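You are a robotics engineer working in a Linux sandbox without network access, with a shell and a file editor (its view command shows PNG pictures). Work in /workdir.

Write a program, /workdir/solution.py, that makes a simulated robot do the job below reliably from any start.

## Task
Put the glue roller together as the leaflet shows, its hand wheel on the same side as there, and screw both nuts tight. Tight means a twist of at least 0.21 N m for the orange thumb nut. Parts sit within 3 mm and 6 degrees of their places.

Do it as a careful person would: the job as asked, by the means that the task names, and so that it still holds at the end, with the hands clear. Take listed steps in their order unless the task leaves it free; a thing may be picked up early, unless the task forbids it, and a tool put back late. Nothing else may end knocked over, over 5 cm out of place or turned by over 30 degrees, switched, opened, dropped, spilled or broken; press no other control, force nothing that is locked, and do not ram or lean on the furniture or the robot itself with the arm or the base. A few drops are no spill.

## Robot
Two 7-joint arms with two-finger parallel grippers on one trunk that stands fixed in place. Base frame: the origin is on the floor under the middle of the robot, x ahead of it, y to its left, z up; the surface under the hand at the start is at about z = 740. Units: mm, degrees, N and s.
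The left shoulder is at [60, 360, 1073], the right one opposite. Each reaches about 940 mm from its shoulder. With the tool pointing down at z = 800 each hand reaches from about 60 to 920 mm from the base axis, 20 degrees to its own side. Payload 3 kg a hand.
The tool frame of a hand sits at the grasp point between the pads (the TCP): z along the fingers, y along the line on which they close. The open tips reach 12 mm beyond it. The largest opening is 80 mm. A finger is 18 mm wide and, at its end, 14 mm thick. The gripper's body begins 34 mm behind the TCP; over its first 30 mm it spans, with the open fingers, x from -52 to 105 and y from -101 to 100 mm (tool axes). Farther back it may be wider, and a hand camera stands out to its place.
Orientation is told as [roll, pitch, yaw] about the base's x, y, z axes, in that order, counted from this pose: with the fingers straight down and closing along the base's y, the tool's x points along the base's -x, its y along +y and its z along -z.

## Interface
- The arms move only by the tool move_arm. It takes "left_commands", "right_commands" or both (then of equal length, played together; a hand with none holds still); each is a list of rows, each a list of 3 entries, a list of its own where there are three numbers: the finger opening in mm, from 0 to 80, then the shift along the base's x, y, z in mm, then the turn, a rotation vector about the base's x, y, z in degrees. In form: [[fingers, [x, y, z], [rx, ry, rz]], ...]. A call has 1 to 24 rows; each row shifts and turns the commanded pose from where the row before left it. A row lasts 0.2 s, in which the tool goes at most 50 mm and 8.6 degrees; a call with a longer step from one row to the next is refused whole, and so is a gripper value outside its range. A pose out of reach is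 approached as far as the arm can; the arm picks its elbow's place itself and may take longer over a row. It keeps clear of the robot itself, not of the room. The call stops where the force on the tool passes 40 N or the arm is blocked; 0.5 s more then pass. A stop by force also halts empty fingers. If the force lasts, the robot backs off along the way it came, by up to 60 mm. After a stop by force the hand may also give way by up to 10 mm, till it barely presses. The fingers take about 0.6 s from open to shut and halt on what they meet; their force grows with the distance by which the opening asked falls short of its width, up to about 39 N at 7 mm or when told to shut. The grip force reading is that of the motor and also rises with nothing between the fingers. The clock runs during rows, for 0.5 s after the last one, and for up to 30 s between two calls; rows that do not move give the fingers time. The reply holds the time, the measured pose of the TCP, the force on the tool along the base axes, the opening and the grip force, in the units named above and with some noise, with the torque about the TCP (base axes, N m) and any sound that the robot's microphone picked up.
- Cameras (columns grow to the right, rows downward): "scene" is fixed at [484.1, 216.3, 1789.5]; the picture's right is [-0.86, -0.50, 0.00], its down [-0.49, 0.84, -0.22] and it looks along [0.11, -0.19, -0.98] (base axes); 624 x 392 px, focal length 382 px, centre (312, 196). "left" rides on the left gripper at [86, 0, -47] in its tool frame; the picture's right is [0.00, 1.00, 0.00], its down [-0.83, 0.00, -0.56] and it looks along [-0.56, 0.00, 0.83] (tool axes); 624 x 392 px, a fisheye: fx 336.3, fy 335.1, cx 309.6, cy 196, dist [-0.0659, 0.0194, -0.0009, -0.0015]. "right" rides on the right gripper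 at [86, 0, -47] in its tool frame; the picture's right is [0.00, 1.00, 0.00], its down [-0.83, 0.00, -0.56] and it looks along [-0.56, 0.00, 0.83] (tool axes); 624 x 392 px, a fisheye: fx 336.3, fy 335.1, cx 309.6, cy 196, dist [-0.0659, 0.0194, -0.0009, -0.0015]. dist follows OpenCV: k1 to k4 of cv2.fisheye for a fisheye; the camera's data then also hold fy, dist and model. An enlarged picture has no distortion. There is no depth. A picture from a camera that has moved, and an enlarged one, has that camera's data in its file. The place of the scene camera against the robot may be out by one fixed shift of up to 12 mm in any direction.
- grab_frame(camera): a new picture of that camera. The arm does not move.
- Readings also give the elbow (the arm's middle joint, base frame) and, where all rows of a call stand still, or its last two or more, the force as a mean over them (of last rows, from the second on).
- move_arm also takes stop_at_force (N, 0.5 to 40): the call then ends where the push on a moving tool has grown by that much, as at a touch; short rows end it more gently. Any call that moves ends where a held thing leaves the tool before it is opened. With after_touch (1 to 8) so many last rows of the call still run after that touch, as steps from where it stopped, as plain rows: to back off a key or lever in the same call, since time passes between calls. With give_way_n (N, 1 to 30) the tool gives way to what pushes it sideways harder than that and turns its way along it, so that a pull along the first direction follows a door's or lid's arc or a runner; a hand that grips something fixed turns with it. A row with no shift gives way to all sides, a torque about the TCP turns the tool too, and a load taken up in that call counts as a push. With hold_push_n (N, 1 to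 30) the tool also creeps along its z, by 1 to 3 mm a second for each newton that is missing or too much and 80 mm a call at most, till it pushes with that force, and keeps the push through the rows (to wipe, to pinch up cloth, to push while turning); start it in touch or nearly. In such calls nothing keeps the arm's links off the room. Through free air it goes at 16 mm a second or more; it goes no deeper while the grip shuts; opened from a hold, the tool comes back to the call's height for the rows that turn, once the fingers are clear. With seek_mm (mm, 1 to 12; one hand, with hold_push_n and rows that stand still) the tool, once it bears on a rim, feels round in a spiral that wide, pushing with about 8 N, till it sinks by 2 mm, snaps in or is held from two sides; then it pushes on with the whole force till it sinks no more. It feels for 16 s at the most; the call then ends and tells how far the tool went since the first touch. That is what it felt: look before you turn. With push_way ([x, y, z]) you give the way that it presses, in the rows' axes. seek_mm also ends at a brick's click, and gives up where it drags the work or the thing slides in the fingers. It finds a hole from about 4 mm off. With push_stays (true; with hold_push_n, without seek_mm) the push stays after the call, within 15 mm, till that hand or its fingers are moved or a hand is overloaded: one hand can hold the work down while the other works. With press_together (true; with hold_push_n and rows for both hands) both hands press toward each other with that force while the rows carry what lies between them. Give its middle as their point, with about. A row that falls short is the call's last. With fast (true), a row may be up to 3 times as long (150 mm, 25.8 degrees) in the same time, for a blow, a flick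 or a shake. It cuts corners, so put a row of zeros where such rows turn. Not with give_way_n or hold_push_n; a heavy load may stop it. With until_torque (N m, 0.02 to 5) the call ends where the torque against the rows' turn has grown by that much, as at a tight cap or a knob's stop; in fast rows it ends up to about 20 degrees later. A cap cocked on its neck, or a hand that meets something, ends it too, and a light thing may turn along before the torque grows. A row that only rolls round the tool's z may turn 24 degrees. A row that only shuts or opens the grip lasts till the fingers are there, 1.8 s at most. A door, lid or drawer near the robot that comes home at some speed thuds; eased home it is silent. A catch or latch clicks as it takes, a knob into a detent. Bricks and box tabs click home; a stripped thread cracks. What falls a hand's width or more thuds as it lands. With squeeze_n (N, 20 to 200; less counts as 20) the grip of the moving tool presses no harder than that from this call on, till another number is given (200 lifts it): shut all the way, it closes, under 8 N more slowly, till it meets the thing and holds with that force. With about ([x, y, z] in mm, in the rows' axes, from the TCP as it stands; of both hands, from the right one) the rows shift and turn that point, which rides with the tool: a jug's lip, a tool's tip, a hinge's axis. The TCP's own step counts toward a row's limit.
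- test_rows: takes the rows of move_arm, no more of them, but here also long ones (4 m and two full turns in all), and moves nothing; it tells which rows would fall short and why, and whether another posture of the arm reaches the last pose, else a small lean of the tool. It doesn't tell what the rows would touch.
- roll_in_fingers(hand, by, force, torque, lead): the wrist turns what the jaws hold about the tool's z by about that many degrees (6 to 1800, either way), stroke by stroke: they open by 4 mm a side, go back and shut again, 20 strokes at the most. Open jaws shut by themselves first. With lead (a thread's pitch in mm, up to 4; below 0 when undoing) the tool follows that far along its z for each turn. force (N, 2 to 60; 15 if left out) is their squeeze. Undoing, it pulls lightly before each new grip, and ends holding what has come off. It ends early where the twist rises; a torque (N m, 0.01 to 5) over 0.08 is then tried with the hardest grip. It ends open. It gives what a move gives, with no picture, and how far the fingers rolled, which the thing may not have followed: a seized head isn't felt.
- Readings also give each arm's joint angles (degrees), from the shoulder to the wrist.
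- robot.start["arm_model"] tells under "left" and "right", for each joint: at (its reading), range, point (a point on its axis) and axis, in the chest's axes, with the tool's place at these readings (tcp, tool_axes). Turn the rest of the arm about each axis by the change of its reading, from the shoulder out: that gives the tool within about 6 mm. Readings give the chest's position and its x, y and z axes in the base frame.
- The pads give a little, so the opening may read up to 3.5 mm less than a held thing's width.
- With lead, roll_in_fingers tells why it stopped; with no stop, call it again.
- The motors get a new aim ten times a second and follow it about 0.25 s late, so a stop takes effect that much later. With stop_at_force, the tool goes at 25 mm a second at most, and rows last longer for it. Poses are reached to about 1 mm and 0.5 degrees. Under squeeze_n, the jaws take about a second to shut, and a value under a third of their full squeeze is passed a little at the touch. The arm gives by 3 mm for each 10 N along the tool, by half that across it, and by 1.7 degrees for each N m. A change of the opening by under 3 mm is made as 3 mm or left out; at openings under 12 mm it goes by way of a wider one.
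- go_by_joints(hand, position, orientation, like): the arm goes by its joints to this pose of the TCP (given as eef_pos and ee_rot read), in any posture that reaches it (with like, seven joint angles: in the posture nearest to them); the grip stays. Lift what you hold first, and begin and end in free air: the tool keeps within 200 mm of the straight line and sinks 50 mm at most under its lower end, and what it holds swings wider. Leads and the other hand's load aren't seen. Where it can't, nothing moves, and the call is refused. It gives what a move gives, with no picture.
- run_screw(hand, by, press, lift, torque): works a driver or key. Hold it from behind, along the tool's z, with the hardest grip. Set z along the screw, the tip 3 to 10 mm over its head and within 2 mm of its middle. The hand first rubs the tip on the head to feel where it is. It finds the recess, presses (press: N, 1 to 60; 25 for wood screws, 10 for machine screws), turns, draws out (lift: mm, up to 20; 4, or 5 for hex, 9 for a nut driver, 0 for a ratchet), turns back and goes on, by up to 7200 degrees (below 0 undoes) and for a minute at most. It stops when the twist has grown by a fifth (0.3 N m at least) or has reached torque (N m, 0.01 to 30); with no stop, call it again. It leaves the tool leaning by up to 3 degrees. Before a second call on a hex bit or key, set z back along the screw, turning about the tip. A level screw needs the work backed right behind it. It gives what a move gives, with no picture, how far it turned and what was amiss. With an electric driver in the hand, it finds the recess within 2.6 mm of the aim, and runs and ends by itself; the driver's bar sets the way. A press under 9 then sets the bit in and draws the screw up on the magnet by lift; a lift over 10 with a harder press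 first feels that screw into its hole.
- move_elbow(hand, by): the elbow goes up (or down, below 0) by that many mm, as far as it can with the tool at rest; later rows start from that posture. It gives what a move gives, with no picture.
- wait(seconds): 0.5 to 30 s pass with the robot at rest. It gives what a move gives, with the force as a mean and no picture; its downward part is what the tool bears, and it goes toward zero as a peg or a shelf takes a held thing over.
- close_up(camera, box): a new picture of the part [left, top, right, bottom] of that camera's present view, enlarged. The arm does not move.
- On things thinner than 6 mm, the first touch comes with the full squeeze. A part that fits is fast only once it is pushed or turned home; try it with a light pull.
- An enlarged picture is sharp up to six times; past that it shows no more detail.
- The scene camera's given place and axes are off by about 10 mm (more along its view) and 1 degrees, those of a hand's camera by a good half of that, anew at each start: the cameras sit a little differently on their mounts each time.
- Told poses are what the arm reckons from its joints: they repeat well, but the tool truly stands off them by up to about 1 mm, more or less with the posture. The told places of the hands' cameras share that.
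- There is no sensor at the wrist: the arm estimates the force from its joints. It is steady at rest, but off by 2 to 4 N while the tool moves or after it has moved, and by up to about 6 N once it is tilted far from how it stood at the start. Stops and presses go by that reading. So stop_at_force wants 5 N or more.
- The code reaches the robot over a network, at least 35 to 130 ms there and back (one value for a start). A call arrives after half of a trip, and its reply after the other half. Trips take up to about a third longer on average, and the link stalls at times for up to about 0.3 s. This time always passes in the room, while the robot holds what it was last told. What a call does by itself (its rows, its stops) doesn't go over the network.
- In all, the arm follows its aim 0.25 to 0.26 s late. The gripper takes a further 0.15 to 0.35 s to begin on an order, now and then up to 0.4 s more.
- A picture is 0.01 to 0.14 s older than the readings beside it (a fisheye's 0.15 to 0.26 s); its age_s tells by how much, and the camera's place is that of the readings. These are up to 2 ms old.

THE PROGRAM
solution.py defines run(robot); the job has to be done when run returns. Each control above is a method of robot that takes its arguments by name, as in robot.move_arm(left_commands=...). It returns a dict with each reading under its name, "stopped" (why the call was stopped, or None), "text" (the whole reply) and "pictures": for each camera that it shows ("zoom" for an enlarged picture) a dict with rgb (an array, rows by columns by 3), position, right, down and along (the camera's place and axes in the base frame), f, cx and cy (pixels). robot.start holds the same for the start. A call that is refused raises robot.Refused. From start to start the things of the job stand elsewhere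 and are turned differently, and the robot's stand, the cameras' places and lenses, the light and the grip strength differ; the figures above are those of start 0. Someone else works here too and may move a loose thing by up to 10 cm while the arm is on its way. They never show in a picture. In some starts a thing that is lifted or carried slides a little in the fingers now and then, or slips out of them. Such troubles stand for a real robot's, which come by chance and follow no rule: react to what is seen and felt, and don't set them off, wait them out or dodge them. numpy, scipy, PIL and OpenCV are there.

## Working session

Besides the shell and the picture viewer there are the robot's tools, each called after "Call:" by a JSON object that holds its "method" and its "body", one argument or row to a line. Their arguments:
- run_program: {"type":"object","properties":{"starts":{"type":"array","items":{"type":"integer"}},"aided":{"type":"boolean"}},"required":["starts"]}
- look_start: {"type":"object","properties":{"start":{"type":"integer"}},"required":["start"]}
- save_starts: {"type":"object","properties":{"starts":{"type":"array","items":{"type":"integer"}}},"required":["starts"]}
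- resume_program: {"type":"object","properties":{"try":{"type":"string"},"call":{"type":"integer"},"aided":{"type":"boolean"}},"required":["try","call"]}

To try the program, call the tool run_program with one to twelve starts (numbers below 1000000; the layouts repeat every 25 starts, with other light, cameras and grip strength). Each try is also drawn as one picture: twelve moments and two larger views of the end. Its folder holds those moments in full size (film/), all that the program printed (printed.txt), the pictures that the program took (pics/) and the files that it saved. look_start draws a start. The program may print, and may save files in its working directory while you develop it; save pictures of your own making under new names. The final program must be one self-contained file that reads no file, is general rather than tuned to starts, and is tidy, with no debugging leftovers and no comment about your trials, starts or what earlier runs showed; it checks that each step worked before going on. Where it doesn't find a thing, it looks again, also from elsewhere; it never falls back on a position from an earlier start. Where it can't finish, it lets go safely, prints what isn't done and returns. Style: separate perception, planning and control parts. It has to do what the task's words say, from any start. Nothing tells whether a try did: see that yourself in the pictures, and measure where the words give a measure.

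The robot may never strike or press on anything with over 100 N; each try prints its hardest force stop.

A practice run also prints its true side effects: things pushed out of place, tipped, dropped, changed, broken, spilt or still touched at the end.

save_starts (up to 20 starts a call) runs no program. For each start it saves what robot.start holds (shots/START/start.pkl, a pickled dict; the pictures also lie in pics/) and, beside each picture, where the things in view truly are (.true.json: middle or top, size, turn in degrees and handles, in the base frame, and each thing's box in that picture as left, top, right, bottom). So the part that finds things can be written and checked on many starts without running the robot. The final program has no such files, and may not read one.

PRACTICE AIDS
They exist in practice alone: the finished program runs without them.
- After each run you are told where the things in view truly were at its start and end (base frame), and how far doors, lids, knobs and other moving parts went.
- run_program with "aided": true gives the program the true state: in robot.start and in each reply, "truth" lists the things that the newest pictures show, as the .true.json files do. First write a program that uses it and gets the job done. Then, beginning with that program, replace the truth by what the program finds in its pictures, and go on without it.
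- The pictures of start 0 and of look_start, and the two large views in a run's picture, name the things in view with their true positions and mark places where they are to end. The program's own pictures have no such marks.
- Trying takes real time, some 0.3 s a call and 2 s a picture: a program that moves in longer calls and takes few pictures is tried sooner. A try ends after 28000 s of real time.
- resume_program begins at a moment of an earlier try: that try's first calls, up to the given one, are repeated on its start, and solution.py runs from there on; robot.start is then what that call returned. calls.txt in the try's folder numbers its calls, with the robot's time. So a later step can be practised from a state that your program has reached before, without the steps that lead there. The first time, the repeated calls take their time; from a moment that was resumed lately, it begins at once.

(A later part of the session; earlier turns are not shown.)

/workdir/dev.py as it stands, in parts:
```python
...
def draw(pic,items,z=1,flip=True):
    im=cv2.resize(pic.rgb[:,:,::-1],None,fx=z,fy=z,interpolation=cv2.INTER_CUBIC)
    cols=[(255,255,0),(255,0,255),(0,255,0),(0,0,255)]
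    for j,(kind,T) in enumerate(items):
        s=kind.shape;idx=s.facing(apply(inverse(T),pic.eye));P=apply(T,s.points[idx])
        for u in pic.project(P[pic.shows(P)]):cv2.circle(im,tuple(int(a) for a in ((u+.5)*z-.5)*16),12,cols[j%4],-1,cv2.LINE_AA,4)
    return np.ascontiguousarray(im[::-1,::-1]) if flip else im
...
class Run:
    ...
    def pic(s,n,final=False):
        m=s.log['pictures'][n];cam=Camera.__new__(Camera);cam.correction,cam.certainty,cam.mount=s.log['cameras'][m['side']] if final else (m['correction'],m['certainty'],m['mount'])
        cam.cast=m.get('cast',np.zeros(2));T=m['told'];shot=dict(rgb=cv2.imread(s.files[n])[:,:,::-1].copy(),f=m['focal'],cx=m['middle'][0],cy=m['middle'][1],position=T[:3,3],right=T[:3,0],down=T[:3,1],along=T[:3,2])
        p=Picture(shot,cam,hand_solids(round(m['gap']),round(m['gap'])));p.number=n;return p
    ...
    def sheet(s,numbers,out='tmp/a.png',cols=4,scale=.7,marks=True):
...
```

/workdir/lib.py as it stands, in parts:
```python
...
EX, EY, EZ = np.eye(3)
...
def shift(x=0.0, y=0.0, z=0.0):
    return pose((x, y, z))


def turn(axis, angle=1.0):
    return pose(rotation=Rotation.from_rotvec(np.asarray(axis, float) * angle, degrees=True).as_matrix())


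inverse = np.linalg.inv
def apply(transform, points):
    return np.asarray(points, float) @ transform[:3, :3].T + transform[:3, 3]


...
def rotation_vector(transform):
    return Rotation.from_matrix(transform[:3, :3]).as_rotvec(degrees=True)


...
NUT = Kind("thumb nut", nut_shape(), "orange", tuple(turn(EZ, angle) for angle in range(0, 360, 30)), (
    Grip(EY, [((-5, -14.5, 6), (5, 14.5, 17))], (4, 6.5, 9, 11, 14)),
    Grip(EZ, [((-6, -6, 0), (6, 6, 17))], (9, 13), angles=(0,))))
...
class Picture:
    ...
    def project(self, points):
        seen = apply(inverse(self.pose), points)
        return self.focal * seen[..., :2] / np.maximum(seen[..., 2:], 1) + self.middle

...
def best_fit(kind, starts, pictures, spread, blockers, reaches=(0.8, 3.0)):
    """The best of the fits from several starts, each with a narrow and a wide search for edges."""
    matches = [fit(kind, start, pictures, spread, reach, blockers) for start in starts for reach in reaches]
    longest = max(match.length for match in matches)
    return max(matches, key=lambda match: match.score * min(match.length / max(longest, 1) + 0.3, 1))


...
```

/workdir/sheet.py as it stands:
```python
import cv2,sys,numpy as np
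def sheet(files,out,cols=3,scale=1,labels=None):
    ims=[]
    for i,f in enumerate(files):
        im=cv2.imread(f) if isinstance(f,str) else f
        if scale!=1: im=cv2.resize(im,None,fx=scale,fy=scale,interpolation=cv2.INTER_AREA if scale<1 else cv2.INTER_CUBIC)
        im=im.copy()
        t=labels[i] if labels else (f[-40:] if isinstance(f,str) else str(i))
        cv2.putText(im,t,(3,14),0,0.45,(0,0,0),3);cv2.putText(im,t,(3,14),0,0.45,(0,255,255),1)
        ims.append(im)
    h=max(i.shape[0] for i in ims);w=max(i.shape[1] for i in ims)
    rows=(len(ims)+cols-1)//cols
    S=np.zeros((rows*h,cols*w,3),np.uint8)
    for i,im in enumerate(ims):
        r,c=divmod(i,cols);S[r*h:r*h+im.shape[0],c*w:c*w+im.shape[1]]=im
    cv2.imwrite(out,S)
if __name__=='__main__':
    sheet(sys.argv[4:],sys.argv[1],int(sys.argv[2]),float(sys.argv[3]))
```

Call:
{"method": "run_program", "body": {
  "starts": [502,506,507,609,610,611,612,613,606]
}}

```text
start 502: the program ran to its end; ended at 1678 s after 821 calls; force stops 0; side effects: none; picture: runs/051_start502/film.png
truly, at the start (base frame, mm): glue roller frame middle [748.0, 38.0, 804.0], turned 71.0 degrees; glue trough middle [625.0, 355.0, 763.0], turned -113.0 degrees; steel glue roller middle [874.0, 393.0, 767.0], turned -152.0 degrees; rubber pressure roller middle [721.0, 336.0, 772.0], turned -91.0 degrees; bronze bottom bearing middle [670.0, -398.0, 749.0], turned 101.0 degrees; tall nylon bearing middle [779.0, -133.0, 769.0], turned 17.0 degrees; blue cap bearing middle [854.0, -278.0, 752.0], turned 36.0 degrees; bridge bar middle [777.0, -287.0, 752.0], turned 146.0 degrees; bronze bottom bearing middle [720.0, -248.0, 757.0], turned -95.0 degrees; tall nylon bearing middle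 [822.0, -211.0, 769.0], turned -116.0 degrees; blue cap bearing middle [561.0, -279.0, 752.0], turned 47.0 degrees; bridge bar middle [693.0, -339.0, 752.0], turned -59.0 degrees; feed table middle [595.0, -180.0, 760.0], turned -124.0 degrees; orange thumb nut middle [752.0, -197.0, 756.0], turned -21.0 degrees; orange thumb nut middle [608.0, -331.0, 756.0], turned 166.0 degrees; bearing board middle [708.0, -240.0, 744.0], turned -90.0 degrees
truly, at the end (base frame, mm): glue roller frame middle [664.0, 55.0, 804.0], turned 112.0 degrees; glue trough middle [648.0, 48.0, 765.0], turned -68.0 degrees; steel glue roller middle [643.0, 60.0, 792.0], turned 112.0 degrees; rubber pressure roller middle [648.0, 47.0, 835.0], turned -68.0 degrees; bronze bottom bearing middle [621.0, 115.0, 783.0], turned -68.0 degrees; tall nylon bearing middle [675.0, -19.0, 813.0], turned 112.0 degrees; blue cap bearing middle [620.0, 115.0, 844.0], turned -68.0 degrees; bridge bar middle [675.0, -18.0, 857.0], turned 112.0 degrees; bronze bottom bearing middle [674.0, -19.0, 783.0], turned -68.0 degrees; tall nylon bearing middle [620.0, 115.0, 813.0], turned 112.0 degrees; blue cap bearing middle [675.0, -19.0, 844.0], turned 112.0 degrees; bridge bar middle [621.0, 115.0, 857.0], turned -68.0 degrees; feed table middle [702.0, 69.0, 817.0], turned 112.0 degrees; orange thumb nut middle [656.0, -27.0, 869.0], turned 129.0 degrees; orange thumb nut middle [602.0, 107.0, 869.0], turned 70.0 degrees

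start 506: the program ran to its end; ended at 1812 s after 952 calls; force stops 0; side effects: none; picture: runs/051_start506/film.png
truly, at the start (base frame, mm): glue roller frame middle [742.0, 84.0, 804.0], turned -63.0 degrees; glue trough middle [542.0, 348.0, 760.0], turned 97.0 degrees; steel glue roller middle [785.0, 351.0, 778.0], turned -90.0 degrees; rubber pressure roller middle [697.0, 364.0, 772.0], turned -90.0 degrees; bronze bottom bearing middle [737.0, -349.0, 749.0], turned -178.0 degrees; tall nylon bearing middle [846.0, -86.0, 766.0], turned 127.0 degrees; blue cap bearing middle [558.0, -283.0, 749.0], turned -79.0 degrees; bridge bar middle [713.0, -221.0, 752.0], turned -90.0 degrees; bronze bottom bearing middle [564.0, -222.0, 752.0], turned -170.0 degrees; tall nylon bearing middle [783.0, -190.0, 769.0], turned 56.0 degrees; blue cap bearing middle [858.0, -264.0, 749.0], turned 83.0 degrees; bridge bar middle [687.0, -266.0, 752.0], turned -121.0 degrees; feed table middle [567.0, -88.0, 759.0], turned 62.0 degrees; orange thumb nut middle [804.0, -285.0, 756.0], turned 145.0 degrees; orange thumb nut middle [735.0, -180.0, 756.0], turned 84.0 degrees; roller board middle [695.0, 354.0, 761.0], turned -90.0 degrees
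truly, at the end (base frame, mm): glue roller frame middle [669.0, 70.0, 804.0], turned -61.0 degrees; glue trough middle [686.0, 78.0, 765.0], turned 119.0 degrees; steel glue roller middle [691.0, 67.0, 792.0], turned -61.0 degrees; rubber pressure roller middle [685.0, 79.0, 835.0], turned -61.0 degrees; bronze bottom bearing middle [650.0, 143.0, 783.0], turned -61.0 degrees; tall nylon bearing middle [719.0, 15.0, 813.0], turned 118.0 degrees; blue cap bearing middle [650.0, 142.0, 844.0], turned 118.0 degrees; bridge bar middle [651.0, 142.0, 857.0], turned -61.0 degrees; bronze bottom bearing middle [719.0, 16.0, 783.0], turned -61.0 degrees; tall nylon bearing middle [650.0, 142.0, 813.0], turned -62.0 degrees; blue cap bearing middle [719.0, 15.0, 844.0], turned 118.0 degrees; bridge bar middle [719.0, 15.0, 857.0], turned -62.0 degrees; feed table middle [635.0, 51.0, 817.0], turned -61.0 degrees; orange thumb nut middle [668.0, 152.0, 869.0], turned -61.0 degrees; orange thumb nut middle [737.0, 25.0, 869.0], turned -26.0 degrees; roller board middle [696.0, 354.0, 761.0], turned -90.0 degrees

start 507: the program ran to its end; ended at 1853 s after 942 calls; force stops 0; side effects: none; picture: runs/051_start507/film.png
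truly, at the start (base frame, mm): glue roller frame middle [759.0, 0.0, 804.0], turned -160.0 degrees; glue trough middle [580.0, 327.0, 763.0], turned -73.0 degrees; steel glue roller middle [865.0, 338.0, 769.0], turned 23.0 degrees; rubber pressure roller middle [709.0, 314.0, 772.0], turned -89.0 degrees; bronze bottom bearing middle [700.0, -202.0, 757.0], turned -80.0 degrees; tall nylon bearing middle [766.0, -149.0, 769.0], turned 32.0 degrees; blue cap bearing middle [780.0, -287.0, 757.0], turned -67.0 degrees; bridge bar middle [865.0, -223.0, 744.0], turned 30.0 degrees; bronze bottom bearing middle [540.0, -236.0, 749.0], turned -15.0 degrees; tall nylon bearing middle [796.0, -209.0, 769.0], turned -90.0 degrees; blue cap bearing middle [708.0, -268.0, 757.0], turned 35.0 degrees; bridge bar middle [673.0, -335.0, 752.0], turned -148.0 degrees; feed table middle [620.0, -178.0, 760.0], turned -90.0 degrees; orange thumb nut middle [551.0, -311.0, 748.0], turned 128.0 degrees; orange thumb nut middle [570.0, -369.0, 749.0], turned 51.0 degrees; bearing board middle [708.0, -240.0, 744.0], turned -90.0 degrees
truly, at the end (base frame, mm): glue roller frame middle [680.0, 20.0, 804.0], turned 133.0 degrees; glue trough middle [667.0, 8.0, 765.0], turned -47.0 degrees; steel glue roller middle [659.0, 17.0, 792.0], turned 134.0 degrees; rubber pressure roller middle [668.0, 8.0, 835.0], turned -47.0 degrees; bronze bottom bearing middle [717.0, -45.0, 783.0], turned -46.0 degrees; tall nylon bearing middle [717.0, -45.0, 813.0], turned -47.0 degrees; blue cap bearing middle [618.0, 60.0, 844.0], turned -47.0 degrees; bridge bar middle [618.0, 60.0, 857.0], turned -47.0 degrees; bronze bottom bearing middle [618.0, 60.0, 783.0], turned -46.0 degrees;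 tall nylon bearing middle [618.0, 60.0, 813.0], turned -47.0 degrees; blue cap bearing middle [717.0, -45.0, 844.0], turned -47.0 degrees; bridge bar middle [717.0, -45.0, 857.0], turned 133.0 degrees; feed table middle [710.0, 47.0, 817.0], turned 134.0 degrees; orange thumb nut middle [702.0, -59.0, 869.0], turned -97.0 degrees; orange thumb nut middle [603.0, 46.0, 869.0], turned -68.0 degrees

start 609: the program ran to its end; ended at 1682 s after 833 calls; force stops 0; side effects: none; picture: runs/051_start609/film.png
truly, at the start (base frame, mm): glue roller frame middle [794.0, -79.0, 804.0], turned 157.0 degrees; glue trough middle [663.0, 233.0, 763.0], turned 99.0 degrees; steel glue roller middle [834.0, 177.0, 778.0], turned -92.0 degrees; rubber pressure roller middle [746.0, 192.0, 772.0], turned -92.0 degrees; bronze bottom bearing middle [840.0, -451.0, 757.0], turned 139.0 degrees; tall nylon bearing middle [863.0, -263.0, 769.0], turned 175.0 degrees; blue cap bearing middle [842.0, -383.0, 757.0], turned 103.0 degrees; bridge bar middle [772.0, -337.0, 752.0], turned -152.0 degrees; bronze bottom bearing middle [839.0, -322.0, 757.0], turned -174.0 degrees; tall nylon bearing middle [927.0, -405.0, 761.0], turned 24.0 degrees; blue cap bearing middle [696.0, -388.0, 757.0], turned -134.0 degrees; bridge bar middle [672.0, -458.0, 752.0], turned 116.0 degrees; feed table middle [649.0, -256.0, 760.0], turned -34.0 degrees; orange thumb nut middle [597.0, -387.0, 748.0], turned -52.0 degrees; orange thumb nut middle [880.0, -313.0, 756.0], turned -88.0 degrees; roller board middle [744.0, 182.0, 761.0], turned -92.0 degrees
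truly, at the end (base frame, mm): glue roller frame middle [684.0, -76.0, 804.0], turned 137.0 degrees; glue trough middle [672.0, -89.0, 765.0], turned 137.0 degrees; steel glue roller middle [662.0, -79.0, 792.0], turned 136.0 degrees; rubber pressure roller middle [673.0, -89.0, 835.0], turned -43.0 degrees; bronze bottom bearing middle [724.0, -138.0, 783.0], turned 136.0 degrees; tall nylon bearing middle [620.0, -39.0, 813.0], turned -43.0 degrees; blue cap bearing middle [725.0, -138.0, 844.0], turned 137.0 degrees; bridge bar middle [725.0, -138.0, 857.0], turned -43.0 degrees; bronze bottom bearing middle [620.0, -39.0, 783.0], turned -43.0 degrees; tall nylon bearing middle [725.0, -138.0, 813.0], turned 137.0 degrees; blue cap bearing middle [620.0, -39.0, 844.0], turned -43.0 degrees; bridge bar middle [620.0, -39.0, 857.0], turned 136.0 degrees; feed table middle [712.0, -47.0, 817.0], turned 137.0 degrees; orange thumb nut middle [710.0, -153.0, 869.0], turned -59.0 degrees; orange thumb nut middle [606.0, -54.0, 869.0], turned -92.0 degrees; base unit drawer middle [250.0, 691.0, 739.0], slid to 0.0 (shut 0.0, open 445.0)
truly, parts that move: base unit drawer slides from 0 (shut) to 445 (open) mm: 0 at the start, 0 to 0 on the way, 0 at the end

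start 610: the program ran to its end; ended at 1597 s after 795 calls; force stops 0; side effects: none; picture: runs/051_start610/film.png
truly, at the start (base frame, mm): glue roller frame middle [746.0, -38.0, 804.0], turned -93.0 degrees; glue trough middle [621.0, 350.0, 763.0], turned -135.0 degrees; steel glue roller middle [805.0, 252.0, 778.0], turned -94.0 degrees; rubber pressure roller middle [718.0, 270.0, 772.0], turned -94.0 degrees; bronze bottom bearing middle [684.0, -249.0, 757.0], turned 119.0 degrees; tall nylon bearing middle [857.0, -61.0, 761.0], turned 43.0 degrees; blue cap bearing middle [857.0, -248.0, 750.0], turned 4.0 degrees; bridge bar middle [729.0, -322.0, 752.0], turned -123.0 degrees; bronze bottom bearing middle [566.0, -344.0, 753.0], turned -167.0 degrees; tall nylon bearing middle [778.0, -247.0, 769.0], turned -143.0 degrees; blue cap bearing middle [878.0, -353.0, 749.0], turned 76.0 degrees; bridge bar middle [713.0, -383.0, 752.0], turned -90.0 degrees; feed table middle [620.0, -228.0, 760.0], turned -90.0 degrees; orange thumb nut middle [620.0, -330.0, 756.0], turned -90.0 degrees; orange thumb nut middle [597.0, -423.0, 752.0], turned -16.0 degrees; bearing board middle [708.0, -290.0, 744.0], turned -90.0 degrees
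truly, at the end (base frame, mm): glue roller frame middle [674.0, -8.0, 804.0], turned -62.0 degrees; glue trough middle [689.0, 0.0, 765.0], turned -62.0 degrees; steel glue roller middle [696.0, -11.0, 792.0], turned -62.0 degrees; rubber pressure roller middle [690.0, 1.0, 835.0], turned -62.0 degrees; bronze bottom bearing middle [655.0, 64.0, 783.0], turned -62.0 degrees; tall nylon bearing middle [724.0, -63.0, 813.0], turned 118.0 degrees; blue cap bearing middle [724.0, -63.0, 844.0], turned -62.0 degrees; bridge bar middle [655.0, 64.0, 857.0], turned -62.0 degrees; bronze bottom bearing middle [724.0, -63.0, 783.0], turned -62.0 degrees; tall nylon bearing middle [656.0, 64.0, 813.0], turned 118.0 degrees; blue cap bearing middle [655.0, 65.0, 844.0], turned 118.0 degrees; bridge bar middle [724.0, -63.0, 857.0], turned -62.0 degrees; feed table middle [638.0, -27.0, 817.0], turned -62.0 degrees; orange thumb nut middle [673.0, 74.0, 869.0], turned -118.0 degrees; orange thumb nut middle [742.0, -53.0, 869.0], turned -180.0 degrees

start 611: the program ran to its end; ended at 1363 s after 689 calls; force stops 0; side effects: none; picture: runs/051_start611/film.png
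truly, at the start (base frame, mm): glue roller frame middle [740.0, -27.0, 804.0], turned -95.0 degrees; glue trough middle [574.0, 284.0, 763.0], turned 41.0 degrees; steel glue roller middle [800.0, 250.0, 778.0], turned -87.0 degrees; rubber pressure roller middle [712.0, 259.0, 772.0], turned -87.0 degrees; bronze bottom bearing middle [565.0, -193.0, 749.0], turned -171.0 degrees; tall nylon bearing middle [864.0, -99.0, 761.0], turned 167.0 degrees; blue cap bearing middle [837.0, -240.0, 757.0], turned -157.0 degrees; bridge bar middle [581.0, -412.0, 752.0], turned -168.0 degrees; bronze bottom bearing middle [713.0, -259.0, 757.0], turned -90.0 degrees; tall nylon bearing middle [872.0, -346.0, 761.0], turned -117.0 degrees; blue cap bearing middle [738.0, -302.0, 757.0], turned -174.0 degrees; bridge bar middle [541.0, -287.0, 744.0], turned 162.0 degrees; feed table middle [620.0, -228.0, 760.0], turned -90.0 degrees; orange thumb nut middle [620.0, -330.0, 756.0], turned -90.0 degrees; orange thumb nut middle [651.0, -402.0, 756.0], turned -70.0 degrees; roller board middle [710.0, 249.0, 761.0], turned -87.0 degrees
truly, at the end (base frame, mm): glue roller frame middle [681.0, -23.0, 804.0], turned -66.0 degrees; glue trough middle [697.0, -15.0, 765.0], turned 114.0 degrees; steel glue roller middle [703.0, -28.0, 792.0], turned -66.0 degrees; rubber pressure roller middle [698.0, -16.0, 835.0], turned -66.0 degrees; bronze bottom bearing middle [727.0, -82.0, 783.0], turned -66.0 degrees; tall nylon bearing middle [727.0, -82.0, 813.0], turned 114.0 degrees; blue cap bearing middle [727.0, -82.0, 844.0], turned 114.0 degrees; bridge bar middle [668.0, 50.0, 857.0], turned 114.0 degrees; bronze bottom bearing middle [668.0, 50.0, 783.0], turned -66.0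 degrees; tall nylon bearing middle [667.0, 50.0, 813.0], turned -66.0 degrees; blue cap bearing middle [668.0, 50.0, 844.0], turned 114.0 degrees; bridge bar middle [727.0, -82.0, 857.0], turned 114.0 degrees; feed table middle [645.0, -40.0, 817.0], turned -66.0 degrees; orange thumb nut middle [745.0, -73.0, 869.0], turned 88.0 degrees; orange thumb nut middle [686.0, 58.0, 869.0], turned -59.0 degrees

start 612: the program ran to its end; ended at 1426 s after 725 calls; force stops 0; side effects: none; picture: runs/051_start612/film.png
truly, at the start (base frame, mm): glue roller frame middle [749.0, -8.0, 804.0], turned -104.0 degrees; glue trough middle [545.0, 367.0, 761.0], turned 113.0 degrees; steel glue roller middle [825.0, 340.0, 769.0], turned -145.0 degrees; rubber pressure roller middle [685.0, 296.0, 772.0], turned -93.0 degrees; bronze bottom bearing middle [713.0, -197.0, 757.0], turned -90.0 degrees; tall nylon bearing middle [768.0, -174.0, 769.0], turned 155.0 degrees; blue cap bearing middle [856.0, -274.0, 749.0], turned 150.0 degrees; bridge bar middle [783.0, -256.0, 752.0], turned 43.0 degrees; bronze bottom bearing middle [754.0, -335.0, 757.0], turned -48.0 degrees; tall nylon bearing middle [676.0, -401.0, 769.0], turned -135.0 degrees; blue cap bearing middle [811.0, -319.0, 757.0], turned 2.0 degrees; bridge bar middle [877.0, -356.0, 744.0], turned -93.0 degrees; feed table middle [612.0, -252.0, 760.0], turned 159.0 degrees; orange thumb nut middle [669.0, -336.0, 756.0], turned -178.0 degrees; orange thumb nut middle [566.0, -406.0, 751.0], turned 71.0 degrees; bearing board middle [708.0, -290.0, 744.0], turned -90.0 degrees
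truly, at the end (base frame, mm): glue roller frame middle [673.0, -9.0, 804.0], turned -64.0 degrees; glue trough middle [689.0, -2.0, 765.0], turned 116.0 degrees; steel glue roller middle [695.0, -13.0, 792.0], turned -64.0 degrees; rubber pressure roller middle [689.0, -2.0, 835.0], turned -64.0 degrees; bronze bottom bearing middle [656.0, 64.0, 783.0], turned -64.0 degrees; tall nylon bearing middle [657.0, 64.0, 813.0], turned 116.0 degrees; blue cap bearing middle [721.0, -66.0, 844.0], turned 116.0 degrees; bridge bar middle [657.0, 64.0, 857.0], turned 116.0 degrees; bronze bottom bearing middle [721.0, -66.0, 783.0], turned -64.0 degrees; tall nylon bearing middle [721.0, -65.0, 813.0], turned 116.0 degrees; blue cap bearing middle [657.0, 64.0, 844.0], turned -64.0 degrees; bridge bar middle [721.0, -65.0, 857.0], turned -64.0 degrees; feed table middle [637.0, -27.0, 817.0], turned -64.0 degrees; orange thumb nut middle [675.0, 73.0, 869.0], turned 10.0 degrees; orange thumb nut middle [739.0, -56.0, 869.0], turned -81.0 degrees; roller board middle [683.0, 286.0, 761.0], turned -93.0 degrees

start 613: the program ran to its end; ended at 1797 s after 945 calls; force stops 0; side effects: none; picture: runs/051_start613/film.png
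truly, at the start (base frame, mm): glue roller frame middle [738.0, -20.0, 804.0], turned -90.0 degrees; glue trough middle [609.0, 360.0, 763.0], turned 167.0 degrees; steel glue roller middle [908.0, 224.0, 763.0], turned 38.0 degrees; rubber pressure roller middle [695.0, 293.0, 772.0], turned -108.0 degrees; bronze bottom bearing middle [713.0, -197.0, 757.0], turned -90.0 degrees; tall nylon bearing middle [850.0, -119.0, 761.0], turned -58.0 degrees; blue cap bearing middle [851.0, -349.0, 752.0], turned -159.0 degrees; bridge bar middle [693.0, -300.0, 752.0], turned -38.0 degrees; bronze bottom bearing middle [852.0, -263.0, 754.0], turned -68.0 degrees; tall nylon bearing middle [774.0, -297.0, 769.0], turned -157.0 degrees; blue cap bearing middle [563.0, -362.0, 752.0], turned 58.0 degrees; bridge bar middle [792.0, -382.0, 752.0], turned -168.0 degrees; feed table middle [609.0, -194.0, 760.0], turned -34.0 degrees; orange thumb nut middle [733.0, -402.0, 756.0], turned -146.0 degrees; orange thumb nut middle [620.0, -390.0, 756.0], turned -90.0 degrees; roller board middle [691.0, 284.0, 761.0], turned -108.0 degrees
truly, at the end (base frame, mm): glue roller frame middle [672.0, -2.0, 804.0], turned -57.0 degrees; glue trough middle [688.0, 7.0, 765.0], turned 123.0 degrees; steel glue roller middle [694.0, -2.0, 792.0], turned -57.0 degrees; rubber pressure roller middle [688.0, 8.0, 835.0], turned 123.0 degrees; bronze bottom bearing middle [648.0, 68.0, 783.0], turned 123.0 degrees; tall nylon bearing middle [727.0, -53.0, 813.0], turned -57.0 degrees; blue cap bearing middle [727.0, -52.0, 844.0], turned 123.0 degrees; bridge bar middle [727.0, -53.0, 857.0], turned -57.0 degrees; bronze bottom bearing middle [726.0, -53.0, 783.0], turned -57.0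 degrees; tall nylon bearing middle [648.0, 68.0, 813.0], turned -57.0 degrees; blue cap bearing middle [648.0, 69.0, 844.0], turned -57.0 degrees; bridge bar middle [649.0, 69.0, 857.0], turned -57.0 degrees; feed table middle [639.0, -24.0, 817.0], turned -57.0 degrees; orange thumb nut middle [665.0, 79.0, 869.0], turned -17.0 degrees; orange thumb nut middle [744.0, -41.0, 869.0], turned 48.0 degrees

start 606: the program ran to its end; ended at 1671 s after 849 calls; force stops 0; side effects: none; picture: runs/051_start606/film.png
truly, at the start (base frame, mm): glue roller frame middle [742.0, 83.0, 804.0], turned -63.0 degrees; glue trough middle [542.0, 348.0, 760.0], turned 97.0 degrees; steel glue roller middle [785.0, 350.0, 778.0], turned -90.0 degrees; rubber pressure roller middle [697.0, 364.0, 772.0], turned -90.0 degrees; bronze bottom bearing middle [737.0, -349.0, 749.0], turned -178.0 degrees; tall nylon bearing middle [846.0, -86.0, 766.0], turned 127.0 degrees; blue cap bearing middle [558.0, -283.0, 749.0], turned -80.0 degrees; bridge bar middle [713.0, -221.0, 752.0], turned -90.0 degrees; bronze bottom bearing middle [564.0, -222.0, 752.0], turned -170.0 degrees; tall nylon bearing middle [783.0, -190.0, 769.0], turned 56.0 degrees; blue cap bearing middle [858.0, -264.0, 749.0], turned 83.0 degrees; bridge bar middle [687.0, -266.0, 752.0], turned -121.0 degrees; feed table middle [567.0, -89.0, 759.0], turned 62.0 degrees; orange thumb nut middle [804.0, -285.0, 756.0], turned 145.0 degrees; orange thumb nut middle [735.0, -180.0, 756.0], turned 84.0 degrees; bearing board middle [708.0, -190.0, 744.0], turned -90.0 degrees
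truly, at the end (base frame, mm): glue roller frame middle [675.0, 76.0, 804.0], turned -55.0 degrees; glue trough middle [691.0, 85.0, 765.0], turned 125.0 degrees; steel glue roller middle [697.0, 76.0, 792.0], turned -55.0 degrees; rubber pressure roller middle [691.0, 85.0, 835.0], turned -55.0 degrees; bronze bottom bearing middle [649.0, 145.0, 783.0], turned 125.0 degrees; tall nylon bearing middle [731.0, 26.0, 813.0], turned 125.0 degrees; blue cap bearing middle [649.0, 146.0, 844.0], turned 125.0 degrees; bridge bar middle [649.0, 145.0, 857.0], turned -56.0 degrees; bronze bottom bearing middle [731.0, 27.0, 783.0], turned 125.0 degrees; tall nylon bearing middle [649.0, 145.0, 813.0], turned -55.0 degrees; blue cap bearing middle [731.0, 26.0, 844.0], turned 125.0 degrees; bridge bar middle [730.0, 27.0, 857.0], turned -55.0 degrees; feed table middle [642.0, 54.0, 817.0], turned -55.0 degrees; orange thumb nut middle [748.0, 38.0, 869.0], turned -111.0 degrees; orange thumb nut middle [666.0, 157.0, 869.0], turned -54.0 degrees; roller board middle [694.0, 354.0, 761.0], turned -90.0 degrees
```

```bash
cd /workdir && cp tmp/clean_050.py solution.py; python3 summ.py 051 | sed -E 's/[0-9]+:STOPPED move_arm stopped in row [0-9]+ \((left|right) hand\): the held thing left the tool[^;]*;[^;]*;/SLIP/g; s/stopped in row [0-9]+ \((left|right) hand\): the held thing left the tool; the commanded pose is now the measured one//g' | cut -c1-1100; grep -H "best thumb nut" runs/051_*/log.txt runs/04[679]_*/log.txt runs/03[78]_*/log.txt | awk '{for(i=1;i<=NF;i++) if($i=="seen" && $(i-1)<0.58 && $(i-1)>0.1) print}' | cut -c1-200
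```

```text
051_start502 calls 821 real 1485 step13 rss 298 | drag ; 289:down(steel roller) ; 456:down(blue cap) ; 515:down(blue cap) ; T0.60 ; 692:!the thumb nut is not in the fingers as it should be. ; 693:down(thumb nut) ; T0.39 ; left 0 | low bronze bearing p76:0.44 frame p143:0.53,p160:0.54 thumb nut p148:0.34,p148:0.36
051_start506 calls 952 real 1571 step13 rss 332 | drag ; drag ; drag ; 305:!the bronze bearing is not where it was. ; 379:down(bronze bearing) ; 508:down(nylon bearing) ; SLIP 570:!the rubber roller did not come up. ; T0.71 ; 821:!the thumb nut is not in the fingers as it should be. ; 822:down(thumb nut) ; T0.72 ; left 0 | low bronze bearing p94:0.04 frame p115:0.53 thumb nut p180:0.44,p180:0.43
051_start507 calls 942 real 1644 step13 rss 354 | drag ; drag ; drag ; drag ; SLIP 490:!the blue cap did not come up. ; rake ; T0.59 ; 733:down(thumb nut) ; 769:!the thumb nut is not in the fingers as it should be. ; 770:down(thumb nut) ; T0.52 ; 870:!the feed table is no longer held as it was. ; SLIP 876:!the left arm was stopped on its way: . ; left 0 | low nylon bearing p101:0.45 frame p154:0.52,p176:0.53 thumb nut p164:0.35,p164:0.33
051_start606 calls 849 real 1500 step13 rss 328 | drag ; drag ; drag ; 365:down(bronze bearing) ; 496:down(nylon bearing) ; T0.69 ; T0.66 ; left 0 | low frame p163:0.54
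051_start609 calls 833 real 1581 step13 rss 309 | drag ; drag ; 272:down(bronze bearing) ; 366:down(nylon bearing) ; 428:down(nylon bearing) ; T0.46 ; 701:down(thumb nut) ; T0.52 ; 783:down(feed table) ; left 0 | low 
051_start610 calls 795 real 1456 step13 rss 312 | drag ; 241:down(bronze bearing) ; 373:down(nylon bearing) ; 427:lineup6(nylon bearing) ; 509:down(blue cap) ; SLIP 510:!the right arm was stopped on its way: . ; 549:down(blue cap) ; T0.67 ; T0.70 ; left 0 | low frame p150:0.54
051_start611 calls 689 real 1333 step13 rss 302 | drag ; 337:down(nylon bearing) ; 542:lineup6(bridge bar) ; T0.47 ; T0.60 ; left 0 | low frame p130:0.54
051_start612 calls 725 real 1328 step13 rss 367 | drag ; drag ; 455:down(blue cap) ; T0.52 ; 624:down(thumb nut) ; T0.50 ; left 0 | low frame p130:0.54
051_start613 calls 945 real 1576 step13 rss 301 | drag ; drag ; SLIP 243:!the right arm was stopped on its way: . ; 311:!the bronze bearing can't go in as it is held. ; 311:down(bronze bearing) ; tow ; 426:stuck steel roller 3.8/12.9 ; 427:STOPPED move_arm stopped in row 3 (left hand): it sank and bears again, or is held from two sides; the command ; 427:TEXT the left tool went since the first touch: [-0.8, -0.1, -3.6] ; 427:seek 3.6  ; 546:down(blue cap) ; SLIP 547:!the right arm was stopped on its way: . ; 617:down(blue cap) ; T0.53 ; 818:!the thumb nut is not in the fingers as it should be. ; 818:down(thumb nut) ; T0.73 ; left 0 | low frame p167:0.53,p185:0.48 thumb nut p172:0.36,p172:0.36
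runs/051_start502/log.txt:[692 1307s r1144]   best thumb nut p[148] 0.34 seen 0.81 tint 0.37 [602.4 108.2 894.4] [  0.    0.2 -38. ] n1 moved [-0.4 -0.  -0.2] [ 0.   0.3 -0. ]
runs/051_start502/log.txt:[692 1307s r1145]   best thumb nut p[148] 0.36 seen 0.91 tint 0.40 [599.9 110.8 896.5] [  0.    2.1 -38.1] n46 moved [-3.6  0.5  2.1] [ 0.   1.9 -0. ]
runs/051_start506/log.txt:[821 1459s r1251]   best thumb nut p[180] 0.44 seen 0.81 tint 1.00 [738.4  24.4 894.5] [ 0.   2.5 29.1] n1 moved [-0.4 -0.  -0.7] [ 0.1  2.2 -0.1]
runs/051_start506/log.txt:[821 1459s r1252]   best thumb nut p[180] 0.43 seen 0.78 tint 1.00 [738.4  24.5 894.5] [ 0.1  2.8 29.1] n46 moved [ 0.   0.1 -0. ] [ 0.1  0.3 -0.1]
runs/051_start507/log.txt:[769 1402s r1266]   best thumb nut p[164] 0.35 seen 0.90 tint 0.83 [602.   45.9 894.6] [  0.1  -1.5 -16.3] n1 moved [-0.3  0.   0.1] [ 0.  -1.7  0. ]
runs/051_start507/log.txt:[769 1402s r1267]   best thumb nut p[164] 0.33 seen 0.86 tint 0.83 [601.9  45.8 894.6] [  0.1  -1.5 -16.3] n46 moved [-0.  -0.1  0. ] [ 0.   0.1 -0. ]
runs/051_start613/log.txt:[818 1454s r1273]   best thumb nut p[172] 0.36 seen 0.91 tint 1.00 [743.9 -41.4 895.5] [ -0.   -0.5 153.5] n1 moved [-0.2 -0.2  0.1] [-0.  -0.3  0. ]
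runs/051_start613/log.txt:[818 1454s r1274]   best thumb nut p[172] 0.36 seen 0.91 tint 1.00 [745.  -42.1 896. ] [ -0.    1.4 153.5] n46 moved [-1.3  0.1  0.5] [-0.   1.8 -0. ]
runs/046_start310/log.txt:[732 1283s r949]   best thumb nut p[156] 0.33 seen 0.84 tint 1.00 [744.3 -50.4 894.6] [ -0.1  -0.7 148.1] n1 moved [-0.1 -0.2 -0.1] [-0.  -0.9 -0. ]
runs/046_start310/log.txt:[732 1283s r950]   best thumb nut p[156] 0.34 seen 0.92 tint 1.00 [745.7 -50.9 895.3] [ -0.2  -0.2 148.1] n46 moved [-1.4 -0.3  0.7] [-0.   0.5 -0. ]
runs/046_start323/log.txt:[617 1043s r726]   best thumb nut p[141] 0.31 seen 0.78 tint 0.97 [671.1  62.8 897.1] [ -0.1  -3.4 152.4] n1 moved [-2.8  0.2  1.5] [ 0.  -3.1 -0. ]
runs/046_start323/log.txt:[617 1043s r727]   best thumb nut p[141] 0.41 seen 0.79 tint 1.00 [670.2  63.1 894.6] [ -0.    0.6 152.4] n46 moved [ 0.7  0.1 -2.5] [ 0.  4. -0.]
runs/037_start107/log.txt:[843 1466s r1453]   best thumb nut p[186] 0.39 seen 0.91 tint 0.97 [707.3 -58.  870.5] [  0.   -0.4 -17.6] n1 moved [ 0.2  0.  -0.3] [ 0.  -0.4 -0. ]
runs/037_start107/log.txt:[843 1466s r1454]   best thumb nut p[186] 0.36 seen 0.91 tint 0.97 [708.3 -58.3 870. ] [  0.   -2.2 -17.5] n46 moved [ 1.  -0.  -0.5] [-0.  -1.8  0. ]
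runs/038_start202/log.txt:[694 1270s r1270]   best thumb nut p[145] 0.32 seen 0.86 tint 1.00 [622.5  82.1 895.2] [ -0.2   0.1 104. ] n1 moved [-0.1  0.1 -0.1] [-0.   0.3  0. ]
runs/038_start202/log.txt:[694 1270s r1270]   best thumb nut p[145] 0.32 seen 0.87 tint 1.00 [622.5  82.  895.2] [ -0.2   0.2 104. ] n46 moved [-0. -0.  0.] [-0.   0.1  0. ]
runs/038_start209/log.txt:[806 1481s r1447]   best thumb nut p[169] 0.33 seen 0.90 tint 0.97 [603.1 -59.7 895. ] [-0.2  0.4 -0.7] n1 moved [ 0.  -0.3 -0.2] [-0.   0.7  0. ]
runs/038_start209/log.txt:[806 1481s r1447]   best thumb nut p[169] 0.33 seen 0.90 tint 0.97 [603.2 -59.7 895. ] [-0.3  0.7 -0.6] n46 moved [ 0.  -0.1 -0.1] [-0.   0.3  0. ]
```

```bash
cd /workdir && cat > t1.py <<'E'
from dev import *
ims=[];labels=[]
for name,n in [('051_start502',148),('051_start506',180),('051_start507',164),('051_start613',172),('046_start310',156),('046_start323',141)]:
    r=Run(name)
    for k in (n-1,n):
        e=[e for e in r.events if k in e['pictures'] and e.get('kind')=='thumb nut'][0];p=r.pic(k)
        im=draw(p,[(NUT,e['pose'])],2,False);c=(2*p.project(apply(e['pose'],[0,0,10]))).astype(int);h=int(2*p.focal*24/np.linalg.norm(p.eye-e['pose'][:3,3]))
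        im=cv2.copyMakeBorder(im,h,h,h,h,0)[c[1]:c[1]+2*h,c[0]:c[0]+2*h];ims.append(cv2.resize(im,(420,420))[::-1,::-1]);labels.append(f"{name} p{k} {e['score']:.2f} gap {r.log['pictures'][k]['gap']}")
sheet(ims,'tmp/a.png',4,1,labels)
E
./py t1.py
```

```text
(no output)
```

View /workdir/tmp/a.png

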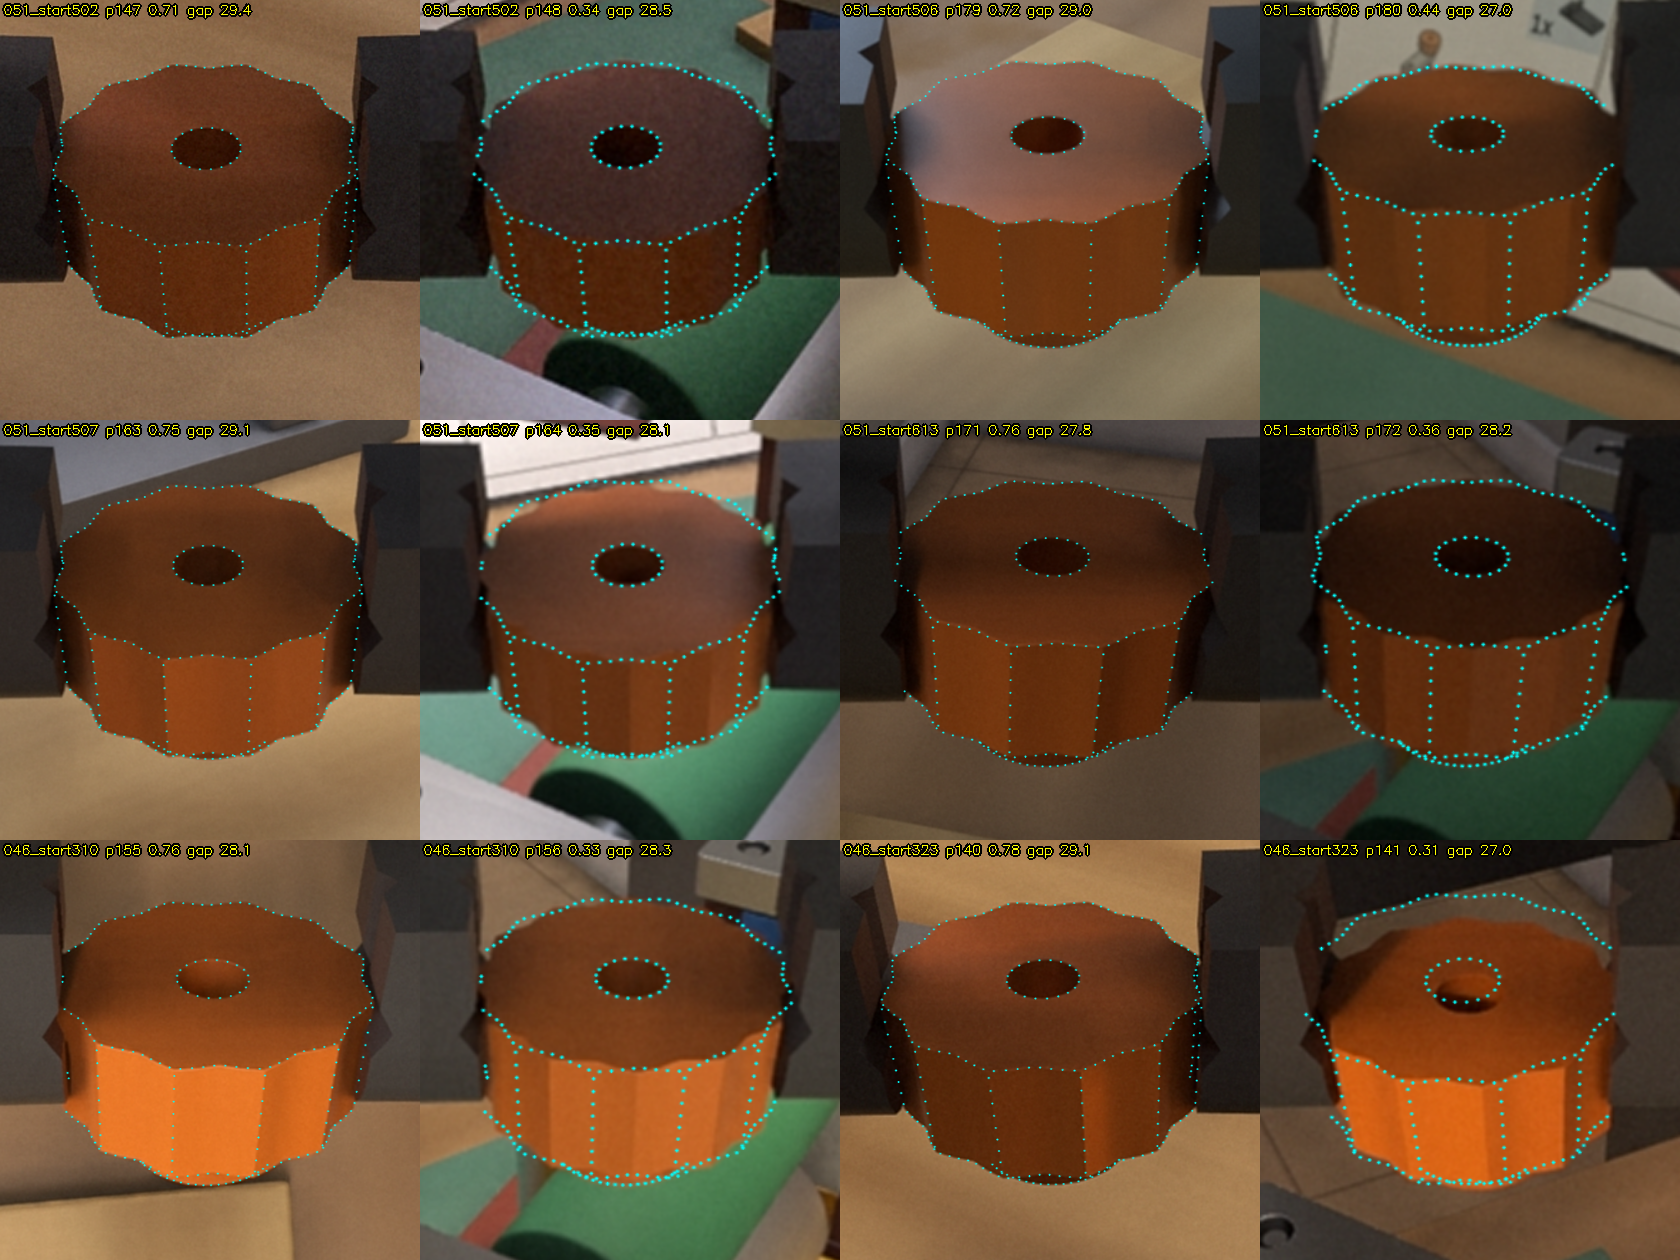

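```bash
cd /workdir && cat > t1.py <<'E'
from dev import *
ims=[];labels=[]
for name,n in [('051_start502',148),('051_start506',180),('051_start507',164),('051_start613',172),('046_start310',156),('046_start323',141),('037_start107',186),('038_start202',145),('038_start209',169)]:
    r=Run(name);e=[e for e in r.events if n in e['pictures'] and e.get('kind')=='thumb nut'][0];p=r.pic(n)
    in_hand=inverse(p.tool)@e['start']
    for spins,sz in (((0,10,20),0.25),((0,10,20),3),((0,15),3)):
        t=time.time()
        slips=itertools.product((0,-5,5),(0,5,10),(0,-10,10,-22,22),spins)
        starts=[p.tool@shift(x,0,z)@turn(EY,a)@in_hand@turn(EZ,s) for x,z,a,s in slips]
        m=best_fit(NUT,starts,[p],np.r_[2,2,2,.25,3,sz],[],(2.0,));d=inverse(e['start'])@m.pose
        print(name,n,spins,sz,f'{m.score:.2f}',d[:3,3],rotation_vector(d),f'{time.time()-t:.1f}s')
    for sz in (0.25,3):
        m=best_fit(NUT,[e['start']@turn(EZ,s) for s in (0,10,20)],[p],np.r_[2,2,2,.25,3,sz],[]);d=inverse(e['start'])@m.pose
        print('      first',sz,f'{m.score:.2f}',d[:3,3],rotation_vector(d))
E
./py t1.py
```

```text
051_start502 148 (0, 10, 20) 0.25 0.70 [ 0.19  0.14 -0.58] [ 0.12 -0.15 19.79] 1.6s
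051_start502 148 (0, 10, 20) 3 0.80 [-0.08 -0.02 -0.42] [-0.    0.12 17.19] 1.5s
051_start502 148 (0, 15) 3 0.80 [ 0.2  -0.02 -0.59] [ 0.   -0.06 16.88] 1.0s
      first 0.25 0.70 [ 0.2   0.13 -0.59] [ 0.12 -0.16 19.79]
      first 3 0.80 [ 0.23 -0.   -0.61] [ 0.03 -0.09 17.23]
051_start506 180 (0, 10, 20) 0.25 0.64 [-0.3  -0.17 -0.75] [-0.35  2.66 20.05] 1.5s
051_start506 180 (0, 10, 20) 3 0.67 [-0.93  0.15 -0.44] [-0.01  2.9  -7.29] 1.5s
051_start506 180 (0, 15) 3 0.67 [-0.93  0.15 -0.44] [-0.01  2.9  -7.29] 1.0s
      first 0.25 0.65 [-0.31 -0.17 -0.75] [-0.35  2.67 20.06]
      first 3 0.67 [-0.53  0.11 -0.64] [-0.01  2.74 -7.34]
051_start507 164 (0, 10, 20) 0.25 0.57 [ 1.22  0.11 -1.18] [ 0.24 -0.97 19.84] 1.5s
051_start507 164 (0, 10, 20) 3 0.77 [ 0.35 -0.12 -0.65] [ 0.08 -0.48 15.64] 1.6s
051_start507 164 (0, 15) 3 0.77 [ 0.34 -0.15 -0.65] [ 0.05 -0.46 15.39] 1.0s
      first 0.25 0.57 [-0.38  0.39  0.33] [ 0.39 -1.81 19.92]
      first 3 0.77 [ 0.32 -0.18 -0.64] [ 0.02 -0.45 15.17]
051_start613 172 (0, 10, 20) 0.25 0.62 [-0.66 -0.78  0.34] [-1.71  0.31  9.94] 1.6s
051_start613 172 (0, 10, 20) 3 0.74 [-0.31 -0.11  0.03] [-0.06  0.5  13.97] 1.3s
051_start613 172 (0, 15) 3 0.74 [-0.33 -0.14  0.04] [-0.05  0.5  13.71] 0.9s
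      first 0.25 0.58 [-0.6  -0.38  0.17] [-0.12  0.62 10.12]
      first 3 0.74 [-0.33 -0.16  0.04] [-0.05  0.51 13.48]
046_start310 156 (0, 10, 20) 0.25 0.58 [-0.19 -0.81 -0.04] [-1.69 -0.03  9.97] 1.6s
046_start310 156 (0, 10, 20) 3 0.78 [-0.13 -0.2  -0.11] [-0.06  0.05 14.05] 1.5s
046_start310 156 (0, 15) 3 0.78 [-0.13 -0.18 -0.11] [-0.05  0.04 14.29] 1.0s
      first 0.25 0.57 [-0.39 -0.44 -0.03] [-0.09  0.24 10.14]
      first 3 0.78 [-0.13 -0.2  -0.11] [-0.06  0.05 14.04]
046_start323 141 (0, 10, 20) 0.25 0.68 [-0.81 -0.3  -1.58] [-0.1   0.56 20.22] 1.5s
046_start323 141 (0, 10, 20) 3 0.75 [-0.11 -0.03 -1.97] [ 0.01  0.26 22.03] 1.4s
046_start323 141 (0, 15) 3 0.74 [-0.13 -0.06 -1.96] [ 0.01  0.27 21.79] 1.0s
      first 0.25 0.69 [-0.5  -0.27 -1.74] [-0.08  0.42 20.23]
      first 3 0.46 [-0.8   0.03  0.49] [ 0.71 -4.36 21.53]
037_start107 186 (0, 10, 20) 0.25 0.78 [ 0.44  0.11 -0.46] [ 0.16 -0.65 19.74] 1.5s
037_start107 186 (0, 10, 20) 3 0.83 [ 0.47 -0.03 -0.48] [ 0.09 -0.62 18.17] 1.5s
037_start107 186 (0, 15) 3 0.84 [ 0.47 -0.06 -0.49] [ 0.05 -0.61 17.94] 1.0s
      first 0.25 0.78 [ 0.44  0.11 -0.46] [ 0.16 -0.65 19.74]
      first 3 0.84 [ 0.47 -0.03 -0.48] [ 0.09 -0.62 18.17]
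038_start202 145 (0, 10, 20) 0.25 0.54 [-0.39 -0.29  0.03] [-0.11  0.58 10.11] 1.5s
038_start202 145 (0, 10, 20) 3 0.78 [-0.07  0.03 -0.13] [-0.03  0.47 14.83] 1.4s
038_start202 145 (0, 15) 3 0.78 [-0.06  0.05 -0.14] [-0.04  0.46 15.03] 1.0s
      first 0.25 0.54 [-0.36 -0.28  0.01] [-0.1   0.56 10.12]
      first 3 0.78 [-0.07  0.03 -0.13] [-0.03  0.47 14.83]
038_start209 169 (0, 10, 20) 0.25 0.73 [-0.47 -0.34  0.23] [-0.11  0.17 10.25] 1.7s
038_start209 169 (0, 10, 20) 3 0.81 [-0.21 -0.09  0.07] [-0.05  0.04 12.38] 1.6s
038_start209 169 (0, 15) 3 0.81 [-0.21 -0.11  0.08] [-0.06  0.04 12.18] 1.1s
      first 0.25 0.73 [-0.47 -0.34  0.23] [-0.11  0.17 10.25]
      first 3 0.81 [-0.21 -0.09  0.07] [-0.05  0.04 12.38]
```

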